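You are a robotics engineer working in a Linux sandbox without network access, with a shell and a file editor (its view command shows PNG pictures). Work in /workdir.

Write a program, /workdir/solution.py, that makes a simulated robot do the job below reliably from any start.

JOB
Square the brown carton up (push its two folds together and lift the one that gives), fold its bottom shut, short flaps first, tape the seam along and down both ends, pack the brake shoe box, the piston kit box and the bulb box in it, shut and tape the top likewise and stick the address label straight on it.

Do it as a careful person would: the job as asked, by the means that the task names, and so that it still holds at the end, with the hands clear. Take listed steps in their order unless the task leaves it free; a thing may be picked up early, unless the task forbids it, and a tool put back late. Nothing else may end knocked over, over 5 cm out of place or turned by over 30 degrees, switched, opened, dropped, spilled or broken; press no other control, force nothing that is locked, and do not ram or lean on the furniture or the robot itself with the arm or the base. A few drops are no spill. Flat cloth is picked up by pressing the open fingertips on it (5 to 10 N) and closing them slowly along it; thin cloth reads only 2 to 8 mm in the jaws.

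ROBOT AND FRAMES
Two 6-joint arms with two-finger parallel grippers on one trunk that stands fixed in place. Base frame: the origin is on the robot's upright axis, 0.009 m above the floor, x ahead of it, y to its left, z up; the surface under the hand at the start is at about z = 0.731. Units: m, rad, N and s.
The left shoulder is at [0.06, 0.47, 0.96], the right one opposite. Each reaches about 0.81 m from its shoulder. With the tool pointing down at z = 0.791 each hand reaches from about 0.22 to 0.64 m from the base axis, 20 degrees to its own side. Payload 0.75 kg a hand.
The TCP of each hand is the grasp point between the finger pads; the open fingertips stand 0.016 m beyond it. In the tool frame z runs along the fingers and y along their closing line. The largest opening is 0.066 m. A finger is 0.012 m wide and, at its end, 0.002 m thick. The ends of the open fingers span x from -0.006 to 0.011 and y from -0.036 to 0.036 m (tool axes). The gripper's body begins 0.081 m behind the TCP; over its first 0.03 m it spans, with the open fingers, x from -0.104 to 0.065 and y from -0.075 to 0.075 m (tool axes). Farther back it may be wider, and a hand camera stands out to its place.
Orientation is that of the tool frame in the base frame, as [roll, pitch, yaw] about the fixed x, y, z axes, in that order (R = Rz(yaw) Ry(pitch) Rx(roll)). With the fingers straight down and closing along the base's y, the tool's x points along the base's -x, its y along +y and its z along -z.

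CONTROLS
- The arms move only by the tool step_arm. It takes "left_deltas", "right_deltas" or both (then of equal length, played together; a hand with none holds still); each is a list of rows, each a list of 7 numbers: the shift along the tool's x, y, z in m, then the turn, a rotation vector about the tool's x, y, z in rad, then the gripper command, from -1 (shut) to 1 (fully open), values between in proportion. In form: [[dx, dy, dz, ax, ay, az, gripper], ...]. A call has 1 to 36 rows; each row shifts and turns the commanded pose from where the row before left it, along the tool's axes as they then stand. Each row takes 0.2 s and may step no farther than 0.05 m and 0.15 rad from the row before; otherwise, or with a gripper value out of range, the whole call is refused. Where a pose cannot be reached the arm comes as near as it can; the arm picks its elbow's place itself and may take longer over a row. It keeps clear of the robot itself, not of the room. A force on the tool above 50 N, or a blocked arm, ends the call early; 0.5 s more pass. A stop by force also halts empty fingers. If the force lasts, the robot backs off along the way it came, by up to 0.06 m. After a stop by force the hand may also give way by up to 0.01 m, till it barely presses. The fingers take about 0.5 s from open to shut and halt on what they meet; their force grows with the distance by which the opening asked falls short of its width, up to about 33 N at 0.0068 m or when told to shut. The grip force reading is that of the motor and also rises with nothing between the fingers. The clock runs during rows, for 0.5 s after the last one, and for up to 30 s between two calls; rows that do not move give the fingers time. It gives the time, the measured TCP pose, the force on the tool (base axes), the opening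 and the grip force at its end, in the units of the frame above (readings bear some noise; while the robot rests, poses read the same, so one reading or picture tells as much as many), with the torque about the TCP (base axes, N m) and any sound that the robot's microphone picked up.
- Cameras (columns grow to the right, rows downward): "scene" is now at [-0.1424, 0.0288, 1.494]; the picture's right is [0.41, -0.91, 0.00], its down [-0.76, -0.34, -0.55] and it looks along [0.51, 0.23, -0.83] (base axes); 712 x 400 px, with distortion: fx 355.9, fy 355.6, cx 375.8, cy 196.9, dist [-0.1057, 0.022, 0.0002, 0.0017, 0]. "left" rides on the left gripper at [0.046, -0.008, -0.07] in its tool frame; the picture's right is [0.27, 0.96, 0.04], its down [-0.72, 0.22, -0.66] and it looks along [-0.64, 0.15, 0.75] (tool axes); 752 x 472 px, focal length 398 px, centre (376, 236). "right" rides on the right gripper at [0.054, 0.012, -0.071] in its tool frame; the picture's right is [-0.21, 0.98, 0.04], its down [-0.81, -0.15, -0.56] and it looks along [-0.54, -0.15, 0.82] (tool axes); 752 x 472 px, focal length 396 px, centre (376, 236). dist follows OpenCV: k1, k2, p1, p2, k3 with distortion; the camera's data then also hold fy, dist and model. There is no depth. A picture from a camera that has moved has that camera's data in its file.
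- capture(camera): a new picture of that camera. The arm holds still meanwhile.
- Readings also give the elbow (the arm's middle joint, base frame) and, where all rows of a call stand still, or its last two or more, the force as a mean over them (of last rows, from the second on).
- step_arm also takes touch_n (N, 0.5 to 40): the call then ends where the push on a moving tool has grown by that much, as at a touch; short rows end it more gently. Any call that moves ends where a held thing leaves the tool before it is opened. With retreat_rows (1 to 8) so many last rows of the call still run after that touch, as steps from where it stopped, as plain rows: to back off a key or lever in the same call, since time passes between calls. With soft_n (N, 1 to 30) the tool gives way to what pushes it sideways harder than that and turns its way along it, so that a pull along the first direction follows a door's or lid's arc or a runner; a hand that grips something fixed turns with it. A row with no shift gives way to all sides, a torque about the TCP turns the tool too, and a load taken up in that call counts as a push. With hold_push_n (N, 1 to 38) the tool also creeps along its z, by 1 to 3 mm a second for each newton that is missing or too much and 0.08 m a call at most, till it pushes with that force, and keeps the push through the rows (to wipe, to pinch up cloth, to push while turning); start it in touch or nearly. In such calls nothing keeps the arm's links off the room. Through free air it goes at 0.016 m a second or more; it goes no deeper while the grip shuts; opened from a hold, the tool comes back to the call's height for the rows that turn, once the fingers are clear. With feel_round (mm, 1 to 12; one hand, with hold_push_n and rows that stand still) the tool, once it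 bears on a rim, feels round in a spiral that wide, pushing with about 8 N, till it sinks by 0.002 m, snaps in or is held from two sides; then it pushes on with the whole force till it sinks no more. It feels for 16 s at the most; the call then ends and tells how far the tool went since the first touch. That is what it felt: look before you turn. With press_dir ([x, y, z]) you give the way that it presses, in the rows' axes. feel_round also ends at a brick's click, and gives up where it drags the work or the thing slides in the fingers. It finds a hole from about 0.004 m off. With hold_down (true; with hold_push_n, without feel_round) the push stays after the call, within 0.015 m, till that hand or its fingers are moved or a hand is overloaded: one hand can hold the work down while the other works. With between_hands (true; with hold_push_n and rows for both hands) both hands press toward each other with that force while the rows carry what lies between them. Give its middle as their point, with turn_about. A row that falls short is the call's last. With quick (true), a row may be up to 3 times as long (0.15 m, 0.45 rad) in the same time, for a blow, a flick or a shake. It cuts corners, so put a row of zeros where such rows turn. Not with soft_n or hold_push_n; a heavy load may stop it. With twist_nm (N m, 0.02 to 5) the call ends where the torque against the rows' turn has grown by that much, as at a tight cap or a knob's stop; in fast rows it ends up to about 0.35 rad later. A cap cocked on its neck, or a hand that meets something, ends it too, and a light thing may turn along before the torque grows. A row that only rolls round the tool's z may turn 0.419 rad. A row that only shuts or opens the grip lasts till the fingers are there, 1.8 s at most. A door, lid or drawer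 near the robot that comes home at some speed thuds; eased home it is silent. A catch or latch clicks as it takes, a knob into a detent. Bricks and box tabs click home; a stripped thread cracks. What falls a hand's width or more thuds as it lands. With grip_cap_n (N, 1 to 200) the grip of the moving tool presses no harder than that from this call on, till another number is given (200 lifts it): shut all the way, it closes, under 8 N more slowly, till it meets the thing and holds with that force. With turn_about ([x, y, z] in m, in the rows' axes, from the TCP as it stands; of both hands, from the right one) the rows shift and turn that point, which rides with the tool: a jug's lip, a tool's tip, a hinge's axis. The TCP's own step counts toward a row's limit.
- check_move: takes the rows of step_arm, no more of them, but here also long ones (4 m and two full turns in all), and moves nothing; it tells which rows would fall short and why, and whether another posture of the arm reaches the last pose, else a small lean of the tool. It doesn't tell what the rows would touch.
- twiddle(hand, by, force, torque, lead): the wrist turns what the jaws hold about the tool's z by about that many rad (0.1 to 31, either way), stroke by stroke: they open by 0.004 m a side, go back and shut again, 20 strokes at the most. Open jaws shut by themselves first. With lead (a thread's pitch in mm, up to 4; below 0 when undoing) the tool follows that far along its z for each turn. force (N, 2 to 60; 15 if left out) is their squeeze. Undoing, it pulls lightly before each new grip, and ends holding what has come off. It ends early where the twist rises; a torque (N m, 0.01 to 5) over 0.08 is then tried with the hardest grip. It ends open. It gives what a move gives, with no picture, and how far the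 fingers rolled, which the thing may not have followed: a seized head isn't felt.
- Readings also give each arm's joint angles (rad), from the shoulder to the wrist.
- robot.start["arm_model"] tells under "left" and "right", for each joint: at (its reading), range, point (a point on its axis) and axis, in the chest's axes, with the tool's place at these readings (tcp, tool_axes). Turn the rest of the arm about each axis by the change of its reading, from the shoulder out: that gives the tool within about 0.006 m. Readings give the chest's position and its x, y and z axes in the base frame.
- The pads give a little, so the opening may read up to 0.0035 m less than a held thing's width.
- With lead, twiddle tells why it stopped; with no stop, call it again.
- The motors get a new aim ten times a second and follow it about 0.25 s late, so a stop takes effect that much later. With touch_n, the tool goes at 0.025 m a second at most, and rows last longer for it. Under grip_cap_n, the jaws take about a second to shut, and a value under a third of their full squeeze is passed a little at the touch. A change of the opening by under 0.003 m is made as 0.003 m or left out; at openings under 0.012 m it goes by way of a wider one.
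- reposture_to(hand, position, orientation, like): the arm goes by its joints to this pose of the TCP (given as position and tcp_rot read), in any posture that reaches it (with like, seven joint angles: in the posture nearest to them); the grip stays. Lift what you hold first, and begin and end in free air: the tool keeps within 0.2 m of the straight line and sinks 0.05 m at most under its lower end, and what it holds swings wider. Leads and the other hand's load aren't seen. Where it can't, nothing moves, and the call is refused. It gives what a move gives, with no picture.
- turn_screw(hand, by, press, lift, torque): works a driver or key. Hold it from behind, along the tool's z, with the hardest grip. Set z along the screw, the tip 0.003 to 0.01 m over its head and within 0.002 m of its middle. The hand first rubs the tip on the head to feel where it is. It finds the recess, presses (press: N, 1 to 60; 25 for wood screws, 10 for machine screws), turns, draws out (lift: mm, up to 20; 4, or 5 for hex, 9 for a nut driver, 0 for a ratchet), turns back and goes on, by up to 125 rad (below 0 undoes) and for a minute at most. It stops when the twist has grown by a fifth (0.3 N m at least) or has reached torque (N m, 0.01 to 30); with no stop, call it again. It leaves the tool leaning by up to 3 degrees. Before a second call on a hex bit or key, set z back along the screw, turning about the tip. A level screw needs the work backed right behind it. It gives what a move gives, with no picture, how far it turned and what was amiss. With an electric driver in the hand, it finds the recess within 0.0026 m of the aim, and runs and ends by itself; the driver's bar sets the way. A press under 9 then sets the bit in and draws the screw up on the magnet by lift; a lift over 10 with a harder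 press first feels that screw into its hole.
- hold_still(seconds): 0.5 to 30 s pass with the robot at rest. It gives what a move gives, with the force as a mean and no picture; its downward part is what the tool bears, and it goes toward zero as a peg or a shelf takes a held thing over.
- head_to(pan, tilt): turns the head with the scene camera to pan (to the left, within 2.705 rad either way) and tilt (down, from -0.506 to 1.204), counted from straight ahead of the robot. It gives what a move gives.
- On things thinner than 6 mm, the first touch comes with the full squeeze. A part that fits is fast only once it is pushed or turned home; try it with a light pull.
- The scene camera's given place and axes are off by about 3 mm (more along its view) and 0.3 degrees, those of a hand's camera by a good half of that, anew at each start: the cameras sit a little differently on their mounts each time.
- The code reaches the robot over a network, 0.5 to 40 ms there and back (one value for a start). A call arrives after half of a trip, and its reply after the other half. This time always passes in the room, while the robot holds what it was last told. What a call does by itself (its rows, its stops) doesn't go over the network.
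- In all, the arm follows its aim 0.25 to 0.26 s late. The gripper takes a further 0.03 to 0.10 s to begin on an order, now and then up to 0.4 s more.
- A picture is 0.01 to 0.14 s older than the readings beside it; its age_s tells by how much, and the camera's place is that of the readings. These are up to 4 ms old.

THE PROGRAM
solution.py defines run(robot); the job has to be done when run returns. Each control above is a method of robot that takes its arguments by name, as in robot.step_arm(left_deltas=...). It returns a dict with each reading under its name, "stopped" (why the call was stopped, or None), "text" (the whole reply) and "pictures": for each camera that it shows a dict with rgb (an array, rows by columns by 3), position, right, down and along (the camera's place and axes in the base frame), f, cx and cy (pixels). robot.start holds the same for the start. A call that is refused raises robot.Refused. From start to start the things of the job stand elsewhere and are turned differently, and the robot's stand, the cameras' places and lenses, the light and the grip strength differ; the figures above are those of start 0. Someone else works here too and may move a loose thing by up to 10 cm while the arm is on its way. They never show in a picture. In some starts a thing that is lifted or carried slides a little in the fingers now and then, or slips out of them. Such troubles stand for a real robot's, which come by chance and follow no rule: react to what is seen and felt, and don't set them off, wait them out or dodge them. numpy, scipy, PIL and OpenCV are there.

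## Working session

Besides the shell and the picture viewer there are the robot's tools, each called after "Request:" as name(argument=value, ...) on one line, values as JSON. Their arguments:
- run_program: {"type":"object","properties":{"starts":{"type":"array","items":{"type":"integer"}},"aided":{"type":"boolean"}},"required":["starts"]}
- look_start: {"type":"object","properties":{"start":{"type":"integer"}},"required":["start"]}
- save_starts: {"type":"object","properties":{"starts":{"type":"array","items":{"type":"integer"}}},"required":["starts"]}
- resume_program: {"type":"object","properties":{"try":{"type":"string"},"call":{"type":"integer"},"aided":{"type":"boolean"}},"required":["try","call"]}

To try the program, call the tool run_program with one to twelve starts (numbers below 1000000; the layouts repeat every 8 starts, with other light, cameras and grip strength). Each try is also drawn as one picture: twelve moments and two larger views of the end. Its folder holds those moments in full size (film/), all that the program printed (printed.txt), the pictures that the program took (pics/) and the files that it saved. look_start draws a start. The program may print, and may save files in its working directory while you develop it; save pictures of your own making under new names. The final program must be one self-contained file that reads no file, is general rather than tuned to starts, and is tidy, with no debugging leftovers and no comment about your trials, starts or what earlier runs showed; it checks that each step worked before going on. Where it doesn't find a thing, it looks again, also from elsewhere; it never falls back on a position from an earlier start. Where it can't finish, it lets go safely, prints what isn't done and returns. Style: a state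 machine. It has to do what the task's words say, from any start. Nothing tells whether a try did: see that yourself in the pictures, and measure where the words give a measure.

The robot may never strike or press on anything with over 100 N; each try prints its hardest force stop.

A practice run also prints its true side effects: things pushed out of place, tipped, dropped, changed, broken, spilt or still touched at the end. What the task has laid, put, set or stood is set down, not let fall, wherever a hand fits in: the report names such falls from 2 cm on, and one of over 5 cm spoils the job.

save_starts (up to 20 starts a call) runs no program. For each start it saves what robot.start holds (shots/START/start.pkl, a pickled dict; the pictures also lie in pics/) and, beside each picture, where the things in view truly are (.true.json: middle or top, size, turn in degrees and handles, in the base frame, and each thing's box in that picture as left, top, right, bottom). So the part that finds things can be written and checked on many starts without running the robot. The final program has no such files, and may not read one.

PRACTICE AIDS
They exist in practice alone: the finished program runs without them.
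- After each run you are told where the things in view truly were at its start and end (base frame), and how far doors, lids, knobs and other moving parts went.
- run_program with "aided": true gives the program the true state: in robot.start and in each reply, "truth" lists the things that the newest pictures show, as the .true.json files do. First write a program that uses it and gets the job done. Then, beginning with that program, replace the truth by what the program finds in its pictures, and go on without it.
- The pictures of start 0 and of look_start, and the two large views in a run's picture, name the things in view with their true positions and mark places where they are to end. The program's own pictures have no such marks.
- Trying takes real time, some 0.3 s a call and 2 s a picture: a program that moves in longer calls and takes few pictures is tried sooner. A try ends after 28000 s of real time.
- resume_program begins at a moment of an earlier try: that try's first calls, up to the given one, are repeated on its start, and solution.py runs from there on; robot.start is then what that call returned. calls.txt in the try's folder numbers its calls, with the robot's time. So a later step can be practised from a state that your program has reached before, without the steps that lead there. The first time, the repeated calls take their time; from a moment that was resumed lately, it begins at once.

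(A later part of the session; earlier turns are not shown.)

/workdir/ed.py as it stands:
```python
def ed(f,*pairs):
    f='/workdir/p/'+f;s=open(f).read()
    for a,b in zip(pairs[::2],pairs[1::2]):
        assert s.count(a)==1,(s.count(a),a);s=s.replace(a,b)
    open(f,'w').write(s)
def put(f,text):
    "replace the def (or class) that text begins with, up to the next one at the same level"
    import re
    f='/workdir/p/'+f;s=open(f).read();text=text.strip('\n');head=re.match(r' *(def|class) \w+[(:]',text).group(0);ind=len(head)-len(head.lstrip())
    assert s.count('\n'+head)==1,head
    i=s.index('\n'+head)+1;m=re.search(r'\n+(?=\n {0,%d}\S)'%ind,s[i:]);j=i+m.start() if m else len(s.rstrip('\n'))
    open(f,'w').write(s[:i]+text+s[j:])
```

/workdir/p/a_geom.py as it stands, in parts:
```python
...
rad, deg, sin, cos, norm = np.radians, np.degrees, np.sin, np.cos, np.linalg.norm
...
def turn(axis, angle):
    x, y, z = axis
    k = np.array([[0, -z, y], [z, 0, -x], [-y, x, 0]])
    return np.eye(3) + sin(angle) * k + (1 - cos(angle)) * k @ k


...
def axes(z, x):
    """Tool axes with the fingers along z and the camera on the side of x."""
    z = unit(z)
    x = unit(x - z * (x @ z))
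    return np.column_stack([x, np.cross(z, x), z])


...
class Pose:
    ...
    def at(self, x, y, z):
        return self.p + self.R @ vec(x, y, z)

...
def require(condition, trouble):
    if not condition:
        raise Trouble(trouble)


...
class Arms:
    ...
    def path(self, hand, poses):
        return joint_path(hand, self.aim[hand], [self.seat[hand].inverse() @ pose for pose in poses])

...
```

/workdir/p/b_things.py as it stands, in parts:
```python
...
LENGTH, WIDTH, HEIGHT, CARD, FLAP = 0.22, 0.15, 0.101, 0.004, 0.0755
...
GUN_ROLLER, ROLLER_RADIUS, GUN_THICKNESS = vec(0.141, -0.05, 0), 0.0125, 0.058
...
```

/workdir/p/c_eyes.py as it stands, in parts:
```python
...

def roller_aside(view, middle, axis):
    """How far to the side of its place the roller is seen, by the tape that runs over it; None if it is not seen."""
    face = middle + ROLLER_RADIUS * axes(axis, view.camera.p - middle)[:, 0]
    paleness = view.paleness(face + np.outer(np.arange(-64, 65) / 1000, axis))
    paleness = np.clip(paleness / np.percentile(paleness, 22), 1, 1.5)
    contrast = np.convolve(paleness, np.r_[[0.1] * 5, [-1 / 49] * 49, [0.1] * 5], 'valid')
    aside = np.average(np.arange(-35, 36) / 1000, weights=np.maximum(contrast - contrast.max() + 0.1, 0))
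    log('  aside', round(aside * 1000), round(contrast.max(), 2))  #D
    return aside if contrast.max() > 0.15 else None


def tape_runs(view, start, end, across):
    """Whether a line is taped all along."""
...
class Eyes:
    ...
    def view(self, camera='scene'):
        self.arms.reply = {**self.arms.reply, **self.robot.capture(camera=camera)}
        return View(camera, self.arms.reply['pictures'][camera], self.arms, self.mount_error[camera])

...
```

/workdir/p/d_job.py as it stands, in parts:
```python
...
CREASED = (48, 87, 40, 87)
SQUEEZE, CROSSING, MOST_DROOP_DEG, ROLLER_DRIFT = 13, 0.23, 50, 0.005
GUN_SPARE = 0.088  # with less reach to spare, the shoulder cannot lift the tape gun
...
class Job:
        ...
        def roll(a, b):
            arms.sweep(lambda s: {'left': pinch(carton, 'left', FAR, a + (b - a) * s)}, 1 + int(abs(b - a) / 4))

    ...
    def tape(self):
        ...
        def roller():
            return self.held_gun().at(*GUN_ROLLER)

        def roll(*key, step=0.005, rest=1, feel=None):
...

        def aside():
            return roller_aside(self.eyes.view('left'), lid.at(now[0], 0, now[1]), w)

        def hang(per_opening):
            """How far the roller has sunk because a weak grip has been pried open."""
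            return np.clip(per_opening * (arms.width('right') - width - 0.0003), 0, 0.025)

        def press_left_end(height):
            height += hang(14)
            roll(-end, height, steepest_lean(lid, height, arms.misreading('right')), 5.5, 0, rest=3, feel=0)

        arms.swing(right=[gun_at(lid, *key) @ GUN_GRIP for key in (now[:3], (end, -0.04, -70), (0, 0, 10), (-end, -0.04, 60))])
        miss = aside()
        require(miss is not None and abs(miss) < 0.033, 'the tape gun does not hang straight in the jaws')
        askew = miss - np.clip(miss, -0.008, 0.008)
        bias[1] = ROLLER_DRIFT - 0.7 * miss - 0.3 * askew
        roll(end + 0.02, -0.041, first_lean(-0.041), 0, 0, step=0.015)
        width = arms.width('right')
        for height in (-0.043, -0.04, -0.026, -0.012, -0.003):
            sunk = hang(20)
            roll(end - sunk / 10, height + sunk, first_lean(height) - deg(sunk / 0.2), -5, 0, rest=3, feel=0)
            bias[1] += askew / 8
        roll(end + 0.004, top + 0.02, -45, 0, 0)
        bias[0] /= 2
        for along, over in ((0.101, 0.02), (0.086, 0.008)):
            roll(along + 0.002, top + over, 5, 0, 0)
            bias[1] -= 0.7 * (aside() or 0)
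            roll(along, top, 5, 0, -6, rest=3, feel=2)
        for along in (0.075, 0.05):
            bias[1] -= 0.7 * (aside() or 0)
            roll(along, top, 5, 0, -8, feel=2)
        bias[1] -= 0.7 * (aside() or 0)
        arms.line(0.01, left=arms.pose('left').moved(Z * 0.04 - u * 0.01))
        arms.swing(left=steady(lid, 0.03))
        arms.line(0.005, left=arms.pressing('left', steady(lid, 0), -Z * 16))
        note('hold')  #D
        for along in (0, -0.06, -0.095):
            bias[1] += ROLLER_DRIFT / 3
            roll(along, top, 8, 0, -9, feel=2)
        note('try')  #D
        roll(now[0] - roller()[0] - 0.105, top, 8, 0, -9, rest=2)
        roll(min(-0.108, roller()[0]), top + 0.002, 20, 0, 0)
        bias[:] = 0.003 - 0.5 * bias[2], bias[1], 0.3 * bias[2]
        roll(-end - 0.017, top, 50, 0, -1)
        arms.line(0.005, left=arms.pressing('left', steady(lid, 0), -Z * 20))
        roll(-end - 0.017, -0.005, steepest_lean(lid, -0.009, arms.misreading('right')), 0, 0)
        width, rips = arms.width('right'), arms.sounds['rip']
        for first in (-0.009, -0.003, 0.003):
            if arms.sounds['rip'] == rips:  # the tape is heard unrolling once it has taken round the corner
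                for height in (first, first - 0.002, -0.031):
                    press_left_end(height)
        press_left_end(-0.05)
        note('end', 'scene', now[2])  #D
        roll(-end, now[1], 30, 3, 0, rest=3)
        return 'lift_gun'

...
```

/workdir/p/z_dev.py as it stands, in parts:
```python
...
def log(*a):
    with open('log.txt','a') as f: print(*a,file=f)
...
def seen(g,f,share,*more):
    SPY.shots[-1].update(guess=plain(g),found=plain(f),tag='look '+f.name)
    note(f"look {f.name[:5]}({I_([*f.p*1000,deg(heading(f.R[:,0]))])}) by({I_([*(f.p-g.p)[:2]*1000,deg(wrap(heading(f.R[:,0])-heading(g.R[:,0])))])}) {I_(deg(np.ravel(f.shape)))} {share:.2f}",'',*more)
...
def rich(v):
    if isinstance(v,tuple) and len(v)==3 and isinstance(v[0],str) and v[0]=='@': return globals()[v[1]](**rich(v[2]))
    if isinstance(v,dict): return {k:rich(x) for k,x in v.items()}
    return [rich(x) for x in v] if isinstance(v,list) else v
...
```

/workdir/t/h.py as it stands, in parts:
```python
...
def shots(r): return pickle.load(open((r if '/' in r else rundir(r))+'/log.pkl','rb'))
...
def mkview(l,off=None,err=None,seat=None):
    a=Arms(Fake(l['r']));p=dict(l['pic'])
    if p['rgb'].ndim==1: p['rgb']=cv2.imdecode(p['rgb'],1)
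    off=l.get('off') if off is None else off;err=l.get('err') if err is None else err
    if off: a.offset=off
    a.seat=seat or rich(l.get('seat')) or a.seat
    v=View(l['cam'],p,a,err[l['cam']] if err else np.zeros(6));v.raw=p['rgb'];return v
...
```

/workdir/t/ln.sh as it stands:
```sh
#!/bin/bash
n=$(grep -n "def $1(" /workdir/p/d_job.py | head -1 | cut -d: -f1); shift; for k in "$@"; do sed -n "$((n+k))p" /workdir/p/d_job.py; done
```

```bash
cd /workdir && cat > t/ra.py <<'E'
import sys;sys.path.insert(0,'/workdir/t')
from h import *
def new(view, middle, axis):
    facing = axes(axis, view.camera.p - middle)[:, 0]
    lines = np.array([middle + ROLLER_RADIUS * turn(axis, angle) @ facing + np.outer(np.arange(-64, 65) / 1000, axis) for angle in rad([-40,-20,0,20,40])])
    out=[]
    P=view.paleness(lines)
    for paleness in [*P,np.median(P,0),np.percentile(P,25,axis=0)]:
        paleness = np.clip(paleness / np.percentile(paleness, 22), 1, 1.5)
        contrast = np.convolve(paleness, np.r_[[0.1] * 5, [-1 / 49] * 49, [0.1] * 5], 'valid')
        aside = np.average(np.arange(-35, 36) / 1000, weights=np.maximum(contrast - contrast.max() + 0.1, 0))
        out.append((aside*1000,contrast.max()))
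    return np.array(out)
end,top=LENGTH/2+CARD+ROLLER_RADIUS,ROLLER_RADIUS
K=[(end+.03,.03),(.103,top+.02),(.088,top+.008)]
A=[]
for d in sorted(sum([glob.glob(f'/workdir/runs/{r}_*') for r in sys.argv[1:]],[])):
    L=shots(d);i=0
    for j,l in enumerate(L):
        if l['tag']=='tape' and l['cam']=='left':
            i=i+1 if L[j-1]['tag']=='tape' and L[j-1]['cam']=='left' else 0
            if i>2: continue
            lid=rich(l['job'])['carton'].lid();o=new(mkview(l),lid.at(K[i][0],0,K[i][1]),lid.R[:,1]);A.append(o)
            if o[[2,5,6],1].min()<0.25 or np.ptp(o[[2,5,6],0])>2.5: print(d[-8:],j,i,' '.join(f'{a:.0f}/{c*100:.0f}' for a,c in o))
A=np.array(A);print(len(A),np.round(np.percentile(A[:,:,1],[0,5,50],axis=0),2))
E
python3 t/ra.py 144 140
```

```text
start104 112 1 5/43 6/46 10/38 6/47 7/42 7/38 6/45
start104 113 2 -5/46 0/35 -5/47 -4/42 -2/37 -2/37 -4/47
start104 129 1 5/44 6/46 10/39 6/47 7/41 6/46 6/45
start104 145 0 0/0 0/0 0/1 0/0 0/1 0/0 0/0
start104 153 0 1/13 15/9 32/15 32/15 33/35 29/13 32/16
start108 43 0 -0/0 -0/1 -3/36 3/46 4/44 -3/36 3/46
start104 61 1 2/42 4/46 6/43 4/46 6/40 4/46 3/43
start113 112 0 -0/2 0/2 -3/6 1/45 2/44 -3/6 1/47
start116 105 1 -3/48 -3/48 0/38 -3/48 -3/44 -3/48 -3/48
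145 [[0.   0.   0.01 0.   0.01 0.   0.  ]
 [0.01 0.36 0.4  0.4  0.36 0.41 0.43]
 [0.45 0.46 0.46 0.46 0.45 0.46 0.46]]
```

```bash
cd /workdir && grep -E "TROUBLE|aside" runs/144_start104/log.txt | cut -c1-110 | tr '\n' ';'; echo; ls -d runs/140_*104; grep -E "TROUBLE|aside" runs/140_start104/log.txt | cut -c1-110 | tr '\n' ';'
```

```text
  aside 10 0.45;  aside 2 0.44;  aside -2 0.47;  aside 0 0.44;  aside -5 0.45;  aside -8 0.33;  [52] TROUBLE the tape does not run along the whole seam and down both ends l(331,351,1119) lag(-1,-1,1) F(0,;  aside 5 0.47;  aside 6 0.43;  aside -2 0.46;  aside -3 0.44;  aside -8 0.46;  aside -8 0.41;  [69] TROUBLE the tape does not run along the whole seam and down both ends l(329,350,1121) lag(1,0,-1) F(0,0;  aside 7 0.47;  aside 2 0.42;  aside 1 0.46;  aside 0 0.46;  aside -4 0.46;  aside -9 0.35;  [86] TROUBLE the tape does not run along the whole seam and down both ends l(329,351,1121) lag(1,-1,-1) F(-1;  aside 15 0.46;  aside -1 0.47;  aside -2 0.44;  aside -3 0.46;  aside -8 0.46;  aside -6 0.44;  [114] TROUBLE the brake shoe box has moved |;  aside 6 0.46;  aside 5 0.45;  aside 0 0.46;  aside -1 0.43;  aside -6 0.43;  aside -7 0.33;
runs/140_start104
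  aside 33 0.46;  [43] TROUBLE the tape gun does not hang straight in the jaws r(565,-343,1110) lag(2,-1,-4) F(10,1,-8) w18 |;  aside 23 0.43;  aside -4 0.42;  aside -4 0.45;  aside -3 0.44;  aside -7 0.46;  aside -6 0.35;  aside 19 0.45;  aside 10 0.38;  aside -5 0.47;  aside -3 0.45;  aside -5 0.42;  aside -15 0.38;  [120] TROUBLE the tape does not run along the whole seam and down both ends l(331,350,1122) lag(-1,0,-2) F(1;  aside 19 0.46;  aside 10 0.39;  aside -4 0.48;  aside -2 0.45;  aside -4 0.41;  aside -15 0.41;  [137] TROUBLE the tape does not run along the whole seam and down both ends l(330,351,1123) lag(0,-1,-3) F(0;  aside 0 0.01;  [145] TROUBLE the tape gun does not hang straight in the jaws r(587,-371,1033) lag(-1,1,0) F(4,-1,2) w19 |;  aside 32 0.15;  [153] TROUBLE the roller has caught on the carton r(512,-272,1083) lag(-24,43,-1) F(25,-14,-10) w29 |;  [156] TROUBLE stopped in row 3 (right hand): the force on the tool passed its limit at 87 N (the readings ar;  [158] TROUBLE stopped in row 4 (right hand): the force on the tool passed its limit at 54 N (the readings ar;
```

```bash
cd /workdir && cat > /tmp/e.py <<'E'
from ed import *
put('c_eyes.py','''
def roller_aside(view, middle, axis):
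    """How far to the side of its place the roller is seen, by the tape that runs over it; None if it is not seen."""
    facing, line = ROLLER_RADIUS * axes(axis, view.camera.p - middle)[:, 0], middle + np.outer(np.arange(-64, 65) / 1000, axis)
    lines = np.array([line + turn(axis, angle) @ facing for angle in rad([-40, -20, 0, 20, 40])])
    paleness = np.percentile(view.paleness(lines), 25, axis=0)
    paleness = np.clip(paleness / np.percentile(paleness, 22), 1, 1.5)
    contrast = np.convolve(paleness, np.r_[[0.1] * 5, [-1 / 49] * 49, [0.1] * 5], 'valid')
    aside = np.average(np.arange(-35, 36) / 1000, weights=np.maximum(contrast - contrast.max() + 0.1, 0))
    log('  aside', round(aside * 1000), round(contrast.max(), 2))  #D
    return aside if contrast.max() > 0.2 else None
''')
ed('d_job.py','''        def aside():
            return roller_aside(self.eyes.view('left'), lid.at(now[0], 0, now[1]), w)
''','''        def steer():
            """Starts the lifted roller a little beyond the seam, as it drifts to the near side when it is pressed down."""
            miss = roller_aside(self.eyes.view('left'), lid.at(now[0], 0, now[1]), w)
            if miss is not None:
                bias[1] = np.clip(ROLLER_DRIFT, bias[1] - miss + 0.002, bias[1] - miss + 0.011)
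            return miss
''','''        miss = aside()
        require(miss is not None and abs(miss) < 0.033, 'the tape gun does not hang straight in the jaws')
        askew = miss - np.clip(miss, -0.008, 0.008)
        bias[1] = ROLLER_DRIFT - 0.7 * miss - 0.3 * askew
''','''        miss = steer()
        require(miss is not None and abs(miss) < 0.027, 'the tape gun does not hang straight in the jaws')
''','''            bias[1] += askew / 8
''','','''            bias[1] -= 0.7 * (aside() or 0)
            roll(along, top, 5, 0, -6, rest=3, feel=2)
        for along in (0.075, 0.05):
            bias[1] -= 0.7 * (aside() or 0)
            roll(along, top, 5, 0, -8, feel=2)
        bias[1] -= 0.7 * (aside() or 0)
''','''            steer()
            roll(along, top, 5, 0, -6, rest=3, feel=2)
        for along in (0.075, 0.05):
            roll(along, top, 5, 0, -8, feel=2)
        roller_aside(self.eyes.view('left'), lid.at(now[0], 0, now[1]), w)  #D
''','''            bias[1] += ROLLER_DRIFT / 3
''','','roller()[0] - 0.105, top','roller()[0] - 0.103, top','''(first, first - 0.002, -0.031):
                    press_left_end(height)
        press_left_end(-0.05)
''','''(first, first - 0.002, -0.024):
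                    press_left_end(height)
        for height in (-0.037, -0.05):
            press_left_end(height)
''')
E
python3 - < /tmp/e.py; ./mk2 -r 144_start104 -i 9 -q -w roller -stop tip_over
```

```text
resume 144_start104 call 161 take_gun
built 1960 lines
```

Request:
resume_program(try="144_start104", call=161, aided=true)

```text
start 104: the program ran to its end; ended at 502 s after 121 calls; force stops 0; side effects: none; picture: runs/147_start104/film.png
truly, at the start (base frame, m): brown carton middle [0.451, -0.077, 0.733], turned -102.0 degrees; brake shoe box middle [0.369, 0.165, 0.751], turned -101.0 degrees; brown carton inside top [0.407, -0.068, 0.81], turned -102.0 degrees; piston kit box middle [0.481, 0.194, 0.752], turned -119.0 degrees; bulb box middle [0.538, 0.12, 0.749], turned -104.0 degrees; address label middle [0.648, 0.126, 0.806], turned -102.0 degrees; brown carton back bottom flap middle [0.333, -0.205, 0.742], turned to 0.0 degrees (shut 90.0, open 0.0); brown carton front bottom flap middle [0.364, -0.059, 0.733], turned to 0.0 degrees (shut 90.0, open 0.0); brown carton back wall middle [0.42, -0.224, 0.742], turned to 178.0 degrees (shut 90.0, open 0.0); brown carton left bottom flap middle [0.375, -0.025, 0.74], turned to 0.0 degrees (shut 90.0, open 0.0); brown carton left wall middle [0.459, -0.043, 0.74], turned to 2.0 degrees (shut 90.0, open 0.0); brown carton back top flap middle [0.506, -0.243, 0.742], turned to 0.0 degrees (shut 90.0, open 0.0); brown carton front top flap middle [0.538, -0.096, 0.733], turned to 0.0 degrees (shut 90.0, open 0.0); brown carton left top flap middle [0.542, -0.061, 0.74], turned to 0.0 degrees (shut 90.0, open 0.0); label feeder middle [0.674, 0.12, 0.769], turned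 -102.0 degrees; red tape gun middle [0.403, -0.457, 0.76], turned -69.0 degrees
truly, at the end (base frame, m): brown carton middle [0.329, -0.155, 0.858], turned -55.0 degrees; brake shoe box middle [0.369, 0.165, 0.751], turned -101.0 degrees; brown carton inside top [0.392, -0.111, 0.902], turned -55.0 degrees; piston kit box middle [0.481, 0.194, 0.752], turned -119.0 degrees; bulb box middle [0.538, 0.12, 0.749], turned -104.0 degrees; address label middle [0.648, 0.126, 0.806], turned -102.0 degrees; brown carton right bottom flap middle [0.434, -0.171, 0.904], turned to 90.0 degrees (shut 90.0, open 0.0); brown carton front bottom flap middle [0.36, -0.133, 0.908], turned to 90.2 degrees (shut 90.0, open 0.0); brown carton right wall middle [0.456, -0.203, 0.858], turned to 89.9 degrees (shut 90.0, open 0.0); brown carton back bottom flap middle [0.424, -0.089, 0.908], turned to 90.3 degrees (shut 90.0, open 0.0); brown carton left bottom flap middle [0.35, -0.051, 0.904], turned to 90.0 degrees (shut 90.0, open 0.0); brown carton right top flap middle [0.456, -0.203, 0.773], turned to -0.0 degrees (shut 90.0, open 0.0); brown carton front top flap middle [0.329, -0.155, 0.769], turned to 0.6 degrees (shut 90.0, open 0.0); brown carton back wall middle [0.455, -0.067, 0.858], turned to 90.1 degrees (shut 90.0, open 0.0); red tape gun middle [0.409, -0.495, 0.76], turned -69.0 degrees; brown carton left wall middle [0.328, -0.02, 0.858], turned to 89.9 degrees (shut 90.0, open 0.0)
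truly, parts that move: brown carton back bottom flap turns from 90 (shut) to 0 (open) degrees: 0 at the start, 0 to 90.3 on the way, 90.3 at the end; brown carton front bottom flap turns from 90 (shut) to 0 (open) degrees: 0 at the start, 0 to 90.3 on the way, 90.2 at the end; brown carton back wall turns from 90 (shut) to 0 (open) degrees: 178 at the start, 90 to 178 on the way, 90.1 at the end; brown carton left bottom flap turns from 90 (shut) to 0 (open) degrees: 0 at the start, 0 to 90 on the way, 90 at the end; brown carton left wall turns from 90 (shut) to 0 (open) degrees: 2 at the start, 2 to 90 on the way, 89.9 at the end; brown carton back top flap turns from 90 (shut) to 0 (open) degrees: 0 at the start, 0 to 0.9 on the way, 0.9 at the end; brown carton front top flap turns from 90 (shut) to 0 (open) degrees: 0 at the start, 0 to 3.1 on the way, 0.6 at the end; brown carton left top flap turns from 90 (shut) to 0 (open) degrees: 0 at the start, 0 to 0 on the way, -0 at the end
check_tape: the tape does not run along the whole seam and down both ends
```

```bash
cd /workdir && ./LT 147; grep "  tape " runs/147*/log.txt
```

```text
   around r(370,-402,749) lag(-1,-1,-4) F(-7,-2,24) w35 | 0.0015
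   eased r(371,-402,751) lag(-2,-1,1) F(8,3,-7) w34 |
  [2] beside r(437,-248,1058) lag(0,1,-1) F(15,3,-1) w20 | c61,-15,32 droop43 tcp(-66.4,-18.0) w19.6
  [2] righted r(434,-249,1069) lag(-1,1,1) F(3,0,0) w19 | c64,-11,-34 droop-14 tcp(-70.0,-16.7) w18.6
  [11] TROUBLE the tape does not run along the whole seam and down both ends l(331,351,1121) lag(-1,-1,-1) F(0,0,-6) w66 r(328,-350,1119) lag(2,0,1) F
17 -4 1 -6 
146,-41>0,-6,-2[142,4,-47 s5 w184]	126,-43>5,-5,-1r[126,2,-49 s5 w184]	126,-40>4,-6,-4[126,1,-47 s5 w184]
126,-26>4,-6,-5r[126,-5,-35 s3 w184]	126,-12>3,-5,-5[126,-15,-27 s-0 w186]	126,-3>3,-6,-5[127,-19,-16 s-1 w186]
130,32>2,-7,0[137,-22,24 s-2 w186]	103,32>1,-6,-1[102,0,29 s5 w184]	101,12>3,8,4r[104,8,14 s4 w184]
88,20>3,4,5[87,8,22 s4 w184]	86,12>3,7,4r[87,8,14 s3 w184]	75,12>6,7,3[79,1,14 s2 w184]
50,12>7,7,3r[58,-4,13 s0 w184]	0,12>8,7,2rr[10,-7,12 s0 w184]	-60,12>8,7,2rr[-51,-10,13 s-0 w184]
-95,12>9,6,2r[-82,-9,13 s-0 w184]	-112,12>7,6,2r[-102,-9,13 s-0 w184]	-108,14>2,6,2[-108,1,14 s3 w184]
-144,12>2,6,-5[-146,1,3 s3 w184]	-144,-5>2,8,-1[-142,6,-10 s3 w184]	-126,-9>5,9,0r[-127,-17,-23 s-3 w191]
-126,-5>5,9,-2[-127,-17,-23 s-3 w193]	-126,-16>5,8,0[-127,-16,-35 s-2 w196]	-126,-24>6,7,0[-127,-16,-43 s-2 w196]
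-126,-37>6,6,0[-127,-18,-56 s-2 w196]	-126,-37>11,7,2[-134,-20,-43 s-2 w196]	
  tape 82,82,82,82,82,83,82,82,82,82,82,82,82,82,82,82,82,82,82,82,82,82,81,81,81,81,82,82,82,82,81,82,81,81,81
  tape 83,83,100,100,100
  tape 87,87,87,87,87
```

```bash
cd /workdir && for r in 145 146 147; do grep -E "inhand|look car" runs/$r*/log.txt | cut -c1-150; echo; done; grep -n "GUN_GRIP\b.*=\|GUN_PICK.*=\|GUN_PIVOT.*=" p/b_things.py; sed -n '/^class Arms/,$p' p/a_geom.py
```

```text
  [0] look carto(390,-114,857,-54) by(0,0,0) 89,87,95,97,90,5 0.95 | sq90 bb90 bf90 bl90 tb-2 tf3 droop0

  [2] look carto(390,-114,857,-54) by(-3,-1,0) 89,88,93,95,90,5 0.94 r(394,-472,1053) lag(0,1,0) F(0,1,-11) w20 | sq90 bb90 bf90 bl90 tf3 droop59
  inhand c59,-14,33 h-9,3,-32 droop44 tcp(-65.0,-17.1) w19.6
  inhand c61,-14,33 h-8,3,-32 droop43 tcp(-66.6,-17.4) w19.6
  inhand c60,-15,33 h-8,3,-32 droop43 tcp(-66.0,-17.2) w19.6
  inhand c64,-11,-34 h-28,5,-10 droop-15 tcp(-70.0,-16.6) w18.6
  [3] look carto(390,-114,857,-54) by(0,0,0) 89,87,95,97,90,5 0.93 r(588,-408,1311) lag(0,-1,-1) F(13,2,2) w19 | sq90 bb90 bf90 bl90 tf3 droop1

  [2] look carto(390,-114,857,-54) by(-3,-1,0) 89,88,93,95,90,5 0.94 r(394,-471,1053) lag(0,1,0) F(1,0,-10) w20 | sq90 bb90 bf90 bl90 br90 tf3 droop58
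  inhand c60,-14,33 h-9,3,-31 droop43 tcp(-66.1,-16.7) w19.6
  inhand c60,-14,32 h-9,3,-32 droop43 tcp(-65.7,-17.3) w19.6
  inhand c60,-14,32 h-8,3,-32 droop43 tcp(-65.8,-17.7) w19.6
  inhand c64,-11,-34 h-27,5,-10 droop-14 tcp(-70.5,-16.7) w18.6
  [3] look carto(390,-114,857,-54) by(0,0,0) 89,87,95,98,90,5 0.93 r(587,-409,1311) lag(0,0,-1) F(13,1,1) w19 | sq90 bb90 bf90 bl90 br90 tf3 droop1
  inhand c67,-13,-35 h-25,4,-14 droop-13 tcp(-73.6,-19.6) w18.4
  inhand c71,-12,27 h-1,1,-33 droop40 tcp(-72.4,-24.6) w18.4
  inhand c68,-11,27 h-6,1,-33 droop39 tcp(-69.5,-21.8) w18.4
  [8] look carto(393,-112,857,-55) by(3,2,-1) 89,83,97,97,90,2 0.97 l(329,351,1120) lag(1,-1,0) F(7,-4,4) w0 r(329,-351,1120) lag(1,1,0) F(2,0,-6) w34

6:GUN_PIVOT, GUN_PICK = vec(-0.06, -0.017, 0), Pose(vec(-0.063, -0.017, -0.0095), np.diag([1.0, -1, -1]))
7:GUN_GRIP = nudge(vec(-0.004, 0, 0, 0, rad(15), 0), GUN_PIVOT) @ GUN_PICK
class Arms:
    """Moves both arms, allowing for friction, sag, the offsets of the joints' readings and how each arm sits on the trunk."""

    def __init__(self, robot):
        self.robot = robot
        self.reply = robot.start
        self.offset, self.lead = ({hand: np.zeros(6) for hand in HANDS} for _ in range(2))
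        self.seat = {hand: nudge(np.zeros(6)) for hand in HANDS}
        self.aim = {hand: self.joints(hand) for hand in HANDS}
        self.sent = {hand: forward(hand, self.reading(hand)) for hand in HANDS}
        self.gap = {hand: WIDE for hand in HANDS}
        self.load = {hand: (np.zeros(3), 0) for hand in HANDS}
        self.sounds = Counter()

    def reading(self, hand):
        return np.delete(self.reply[hand + '_joint angles'], 2)

    def joints(self, hand):
        return self.reading(hand) + self.offset[hand]

    def pose(self, hand):
        return self.seat[hand] @ forward(hand, self.joints(hand))

    def goal(self, hand):
        return self.seat[hand] @ forward(hand, self.aim[hand])

    def misreading(self, hand):
        """Where the robot takes its hand to be, in the axes of the hand."""
        return self.pose(hand).inverse() @ forward(hand, self.reading(hand))

    def path(self, hand, poses):
        return joint_path(hand, self.aim[hand], [self.seat[hand].inverse() @ pose for pose in poses])

    def solids(self, hand):
        return [solid(self.seat[hand], 0, 1, part) for part in arm_solids(hand, self.joints(hand), self.width(hand))]

    def lag(self, hand):
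        """How far the hand stays behind its goal, as when it presses on something."""
        return self.goal(hand).p - self.pose(hand).p

    def width(self, hand):
        return self.reply[hand + '_gripper_width']

    def pressing(self, hand, pose, force, point=None):
        """The goal at which the soft arm, stopped at that pose, presses with that force at a point."""
        q = self.path(hand, [pose])[0]
        lever = vec(0.004, 0, 0.016) if point is None else pose.R.T @ (point - pose.p)
        return replace(self.seat[hand] @ forward(hand, q + joint_torques(hand, q, lever, force) / JOINT_STIFFNESS), gap=pose.gap)

    def sag(self, hand, q):
        lever, weight = self.load[hand]
        return JOINT_SAG * joint_torques(hand, q, (0, 0, -0.14), Z) + LOAD_SAG * joint_torques(hand, q, lever, Z * weight)

    def command(self, hand):
        """The joint readings to ask for so that the arm comes to rest on its aim."""
        asked = self.aim[hand] - self.offset[hand] + self.lead[hand] + self.sag(hand, self.aim[hand])
        return np.clip(asked, JOINT_LOW + 0.02, JOINT_HIGH - 0.02)

    def reposture(self, hand, q):
        """Goes to joint angles by the robot's own planner, which also sets the commanded pose outright."""
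        self.aim[hand], self.lead[hand] = q, np.zeros(6)
        asked = self.command(hand)
        pose = self.sent[hand] = forward(hand, asked)
        self.reply = self.robot.reposture_to(hand=hand, position=pose.p.tolist(), like=np.insert(asked, 2, 0).tolist(),
                                             orientation=Rotation.from_matrix(pose.R).as_euler('xyz').tolist())

    def take_up(self, hand):
        """Takes up the command where the arm stands."""
        try:
            self.reposture(hand, self.joints(hand))
        except self.robot.Refused:
            self.sent[hand] = forward(hand, self.reading(hand))

    def follow(self, paths, gaps=None, **options):
        """Plays joint paths of equal length."""
        rows = {hand: [] for hand in paths}
        for i in range(min(map(len, paths.values()))):
            goals, pieces = {}, 1
            for hand, path in paths.items():
                friction = JOINT_FRICTION + FRICTION_PER_SAG * np.abs(self.sag(hand, path[i]))
                pull = self.lead[hand] + (path[i] - self.aim[hand]) * friction / 0.001
                self.lead[hand], self.aim[hand] = np.clip(pull, -friction, friction), path[i]
                if gaps and gaps[hand][i] is not None:
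                    self.gap[hand] = gaps[hand][i]
                a, b = self.sent[hand], forward(hand, self.command(hand))
                pieces = max(pieces, 1 + int(max(norm(b.p - a.p) / 0.045, norm(to_rotvec(a.R.T @ b.R)) / 0.14)))
                goals[hand] = b
            for hand, goal in goals.items():
                for left in range(pieces, 0, -1):
                    a, b = self.sent[hand], self.sent[hand].toward(goal, 1 / left)
                    row = [*a.R.T @ (b.p - a.p), *to_rotvec(a.R.T @ b.R), min(1, 2 * self.gap[hand] / WIDE - 1)]
                    rows[hand].append([float(value) for value in row])
                    self.sent[hand] = b
        count = min(map(len, rows.values()))
        for part in np.array_split(np.arange(count), -(-count // 36)):
            deltas = {hand + '_deltas': [rows[hand][i] for i in part] for hand in rows}
            self.reply = self.robot.step_arm(**deltas, **options)
            self.sounds.update(str(self.reply.get('heard')).split(', '))
            stopped = self.reply['stopped']
            if stopped or 'out of reach' in self.reply['text']:
                for hand in HANDS if stopped else rows:
                    self.take_up(hand)
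                require(not stopped, stopped)
                return

    def swing(self, **targets):
        """Moves through free air by the joints. A target is joint angles, a pose, or a list of the poses to come."""
        ends, count = {}, 1
        for hand, target in targets.items():
            target = [target] if isinstance(target, Pose) else target
            if isinstance(target, list):
                self.gap[hand] = self.gap[hand] if target[0].gap is None else target[0].gap
                target = best_posture(hand, [self.seat[hand].inverse() @ pose for pose in target])
            start = self.aim[hand]
            if start[4] * target[4] < 0:
                straight, bend = start + (target - start) * start[4] / (start[4] - target[4]), np.eye(6)[4] * np.sign(start[4]) * 0.2
                self.swing(**{hand: straight + bend})
                self.reposture(hand, straight - bend)
            change = np.abs(target - self.aim[hand]) / vec(0.07, 0.08, 0.1, 0.13, 0.13, 0.13)
            ends[hand], count = target, max(count, 1 + int(change.max()))
        shares = [*np.arange(1, count + 1) / (count + 0.3), 1, 1]
        self.follow({hand: [self.aim[hand] + (end - self.aim[hand]) * s for s in shares] for hand, end in ends.items()})

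    def sweep(self, poses_at, count, rest=1, **options):
        """Follows poses_at(s), a pose for each moving hand, as s goes from 0 to 1."""
        steps = [poses_at(min(1, i / count)) for i in range(1, count + rest + 1)]
        poses = {hand: [step[hand] for step in steps] for hand in steps[0]}
        self.follow({hand: self.path(hand, poses[hand]) for hand in poses},
                    {hand: [pose.gap for pose in poses[hand]] for hand in poses}, **options)

    def line(self, step=0.015, left=None, right=None, **options):
        ends = {hand: (self.goal(hand), pose) for hand, pose in zip(HANDS, (left, right)) if pose}
        count = 1 + int(max(max(norm(b.p - a.p) / step, norm(to_rotvec(a.R.T @ b.R)) / 0.08) for a, b in ends.values()))
        self.sweep(lambda s: {hand: a.toward(b, s) for hand, (a, b) in ends.items()}, count, **options)

    def jaws(self, hand, gap, force=200):
        self.load[hand] = (np.zeros(3), 0)
        self.follow({hand: [self.aim[hand]] * 4}, {hand: [gap] * 4}, grip_cap_n=force)
        return self.width(hand)

    def feel_down(self, hand, steps):
        """Lowers a hand by small steps till it stays behind, and gives the height of its fingertips."""
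        free_lag = self.lag(hand)[2]
        for _ in range(steps):
            self.line(0.004, rest=2, **{hand: self.goal(hand).moved(-Z * 0.003)})
            if self.lag(hand)[2] < free_lag - 0.002:
                break
        return self.pose(hand).at(0, 0, 0.016)[2]

    def withdraw(self, hand, back, clear):
        """Draws a hand back along its fingers and up to a clear height, nearer to its shoulder if it must."""
        start = self.pose(hand).back(back)
        for share in (0, 0.25, 0.5, 1):
            pose = start.moved(Z * share * max(0, clear - start.p[2]))
            inward = unit(SHOULDER[hand] - pose.at(0, 0, -HAND))
            pose = pose.moved(inward * max(0, 0.025 - spare_reach(hand, pose)))
            if joint_room(self.path(hand, [pose])) > 0:
                self.line(0.012, **{hand: pose})
        while self.goal(hand).p[2] < clear - 0.03 and self.aim[hand][1] > -0.5:
            self.swing(**{hand: self.aim[hand] - vec(0, 0.15, 0, 0, 0, 0)})
```

```bash
cd /workdir && cat > /tmp/e.py <<'E'
from ed import *
ed('d_job.py','''            """Starts the lifted roller a little beyond the seam, as it drifts to the near side when it is pressed down."""
            miss = roller_aside(self.eyes.view('left'), lid.at(now[0], 0, now[1]), w)
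            if miss is not None:
                bias[1] = np.clip(ROLLER_DRIFT, bias[1] - miss + 0.002, bias[1] - miss + 0.011)
            return miss
''','''            """Pressed down, the gun settles toward the near side in the jaws; the hand allows for as much of that as the seam permits."""
            aside = roller_aside(self.eyes.view('left'), lid.at(now[0], bias[1], now[1]), w)
            if aside is not None:
                bias[1] = np.clip(ROLLER_DRIFT, -0.007 - aside, 0.01 - aside)
            return aside
''','''        miss = steer()
        require(miss is not None and abs(miss) < 0.027,''','''        askew = steer()
        require(askew is not None and abs(askew) < 0.027,''','''-5, 0, rest=3, feel=0)
''','''-5, 0, rest=3, feel=0)
            bias[1] += (ROLLER_DRIFT - bias[1]) / 3.5
''','''        for along in (0.075, 0.05):
            roll(along, top, 5, 0, -8, feel=2)
        roller_aside(self.eyes.view('left'), lid.at(now[0], 0, now[1]), w)  #D
''','''        for along in (0.07, 0.05):
            steer()
            roll(along, top, 5, 0, -8, feel=2)
        askew = steer() or 0
''','bias[:] = 0.003 - 0.5 * bias[2], bias[1], 0.3 * bias[2]','bias[:] = 0.003 - 0.5 * bias[2], ROLLER_DRIFT - askew / 2, 0.3 * bias[2]','13, 0.23, 50, 0.005','13, 0.23, 50, 0.01')
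E
python3 - < /tmp/e.py; ./mk2 -r 144_start104 -i 9 -q -w roller -stop tip_over
```

```text
resume 144_start104 call 161 take_gun
built 1962 lines
```

Request:
resume_program(try="144_start104", call=161, aided=true)

```text
start 104: the program ran to its end; ended at 501 s after 123 calls; force stops 0; side effects: none; picture: runs/148_start104/film.png
truly, at the start (base frame, m): brown carton middle [0.451, -0.077, 0.733], turned -102.0 degrees; brake shoe box middle [0.369, 0.165, 0.751], turned -101.0 degrees; brown carton inside top [0.407, -0.068, 0.81], turned -102.0 degrees; piston kit box middle [0.481, 0.194, 0.752], turned -119.0 degrees; bulb box middle [0.538, 0.12, 0.749], turned -104.0 degrees; address label middle [0.648, 0.126, 0.806], turned -102.0 degrees; brown carton back bottom flap middle [0.333, -0.205, 0.742], turned to 0.0 degrees (shut 90.0, open 0.0); brown carton front bottom flap middle [0.364, -0.059, 0.733], turned to 0.0 degrees (shut 90.0, open 0.0); brown carton back wall middle [0.42, -0.224, 0.742], turned to 178.0 degrees (shut 90.0, open 0.0); brown carton left bottom flap middle [0.375, -0.025, 0.74], turned to 0.0 degrees (shut 90.0, open 0.0); brown carton left wall middle [0.459, -0.043, 0.74], turned to 2.0 degrees (shut 90.0, open 0.0); brown carton back top flap middle [0.506, -0.243, 0.742], turned to 0.0 degrees (shut 90.0, open 0.0); brown carton front top flap middle [0.538, -0.096, 0.733], turned to 0.0 degrees (shut 90.0, open 0.0); brown carton left top flap middle [0.542, -0.061, 0.74], turned to 0.0 degrees (shut 90.0, open 0.0); label feeder middle [0.674, 0.12, 0.769], turned -102.0 degrees; red tape gun middle [0.403, -0.457, 0.76], turned -69.0 degrees
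truly, at the end (base frame, m): brown carton middle [0.33, -0.155, 0.858], turned -55.0 degrees; brake shoe box middle [0.369, 0.165, 0.751], turned -101.0 degrees; brown carton inside top [0.392, -0.111, 0.902], turned -55.0 degrees; piston kit box middle [0.481, 0.194, 0.752], turned -119.0 degrees; bulb box middle [0.538, 0.12, 0.749], turned -104.0 degrees; address label middle [0.648, 0.126, 0.806], turned -102.0 degrees; brown carton right bottom flap middle [0.435, -0.171, 0.904], turned to 90.0 degrees (shut 90.0, open 0.0); brown carton front bottom flap middle [0.361, -0.133, 0.908], turned to 90.2 degrees (shut 90.0, open 0.0); brown carton right wall middle [0.457, -0.203, 0.858], turned to 89.9 degrees (shut 90.0, open 0.0); brown carton back bottom flap middle [0.424, -0.089, 0.908], turned to 90.3 degrees (shut 90.0, open 0.0); brown carton left bottom flap middle [0.35, -0.051, 0.904], turned to 90.0 degrees (shut 90.0, open 0.0); brown carton right top flap middle [0.457, -0.203, 0.773], turned to -0.0 degrees (shut 90.0, open 0.0); brown carton front top flap middle [0.33, -0.155, 0.769], turned to 0.3 degrees (shut 90.0, open 0.0); red tape gun middle [0.406, -0.492, 0.76], turned -70.0 degrees; brown carton back wall middle [0.455, -0.067, 0.858], turned to 90.1 degrees (shut 90.0, open 0.0); brown carton left wall middle [0.328, -0.02, 0.858], turned to 89.9 degrees (shut 90.0, open 0.0)
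truly, parts that move: brown carton back bottom flap turns from 90 (shut) to 0 (open) degrees: 0 at the start, 0 to 90.3 on the way, 90.3 at the end; brown carton front bottom flap turns from 90 (shut) to 0 (open) degrees: 0 at the start, 0 to 90.3 on the way, 90.2 at the end; brown carton back wall turns from 90 (shut) to 0 (open) degrees: 178 at the start, 90 to 178 on the way, 90.1 at the end; brown carton left bottom flap turns from 90 (shut) to 0 (open) degrees: 0 at the start, 0 to 90 on the way, 90 at the end; brown carton left wall turns from 90 (shut) to 0 (open) degrees: 2 at the start, 2 to 90 on the way, 89.9 at the end; brown carton back top flap turns from 90 (shut) to 0 (open) degrees: 0 at the start, 0 to 1.3 on the way, 1.3 at the end; brown carton front top flap turns from 90 (shut) to 0 (open) degrees: 0 at the start, 0 to 3.1 on the way, 0.3 at the end; brown carton left top flap turns from 90 (shut) to 0 (open) degrees: 0 at the start, 0 to 0 on the way, -0 at the end
```

```bash
cd /workdir && ./LT 148; grep "  tape " runs/148*/log.txt
```

```text
   around r(371,-402,749) lag(-2,-1,-4) F(-8,-2,16) w34 | 0.0019
   eased r(370,-402,752) lag(-1,-1,1) F(8,2,-8) w34 |
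  [2] beside r(437,-248,1058) lag(0,0,-1) F(14,4,-1) w20 | c61,-16,31 droop43 tcp(-65.8,-18.2) w19.6
  [2] righted r(434,-249,1070) lag(0,1,1) F(2,0,0) w19 | c64,-11,-33 droop-14 tcp(-70.4,-16.7) w18.6
6 9 4 2 -8 -9 
146,-41>0,3,-2[145,4,-46 s3 w189]	126,-43>1,3,-3r[126,4,-49 s3 w189]	126,-40>1,4,-4[127,4,-48 s2 w189]
126,-26>0,6,-5r[126,-2,-39 s-0 w191]	126,-12>0,7,-5[127,-2,-25 s-1 w191]	126,-3>0,7,-5r[126,-3,-16 s-1 w191]
130,32>0,8,-2[134,1,26 s0 w189]	103,32>-1,10,-1[101,15,30 s4 w186]	101,12>2,4,2r[100,6,14 s4 w186]
88,20>0,0,1[85,1,21 s3 w186]	86,12>2,6,1r[85,5,14 s3 w186]	70,12>4,9,1r[72,-5,13 s-1 w186]
50,12>6,12,0r[52,-2,13 s-1 w186]	0,12>7,13,0r[2,-7,13 s-1 w186]	-60,12>8,11,0rr[-55,-7,13 s-1 w186]
-95,12>7,11,0r[-90,-8,13 s-1 w186]	-110,12>7,11,-1r[-105,-8,12 s-1 w186]	-108,14>1,11,-1[-112,-7,13 s-1 w186]
-144,12>3,14,-7[-147,-3,2 s-1 w186]	-144,-5>4,16,-2[-143,7,-13 s0 w186]	-126,-9>5,17,-1r[-127,1,-19 s-1 w189]
-126,-11>5,17,1[-127,2,-21 s-0 w189]	-126,-24>7,14,-2r[-127,3,-43 s0 w196]	-126,-27>8,15,-2[-127,3,-46 s1 w196]
-126,-40>9,14,-1[-126,2,-63 s0 w200]	-126,-40>16,16,0[-135,1,-46 s1 w200]	
  tape 82,82,82,82,82,82,82,82,82,82,82,82,82,82,82,82,82,82,82,82,81,82,82,81,81,82,81,82,82,82,82,82,82,82,81,81
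  tape 83,83,84,84,83
  tape 88,87,86,87,87
```

```bash
cd /workdir; cp -r p old/p148; ./mk2 -q -t 12
```

```text
built 1962 lines
```

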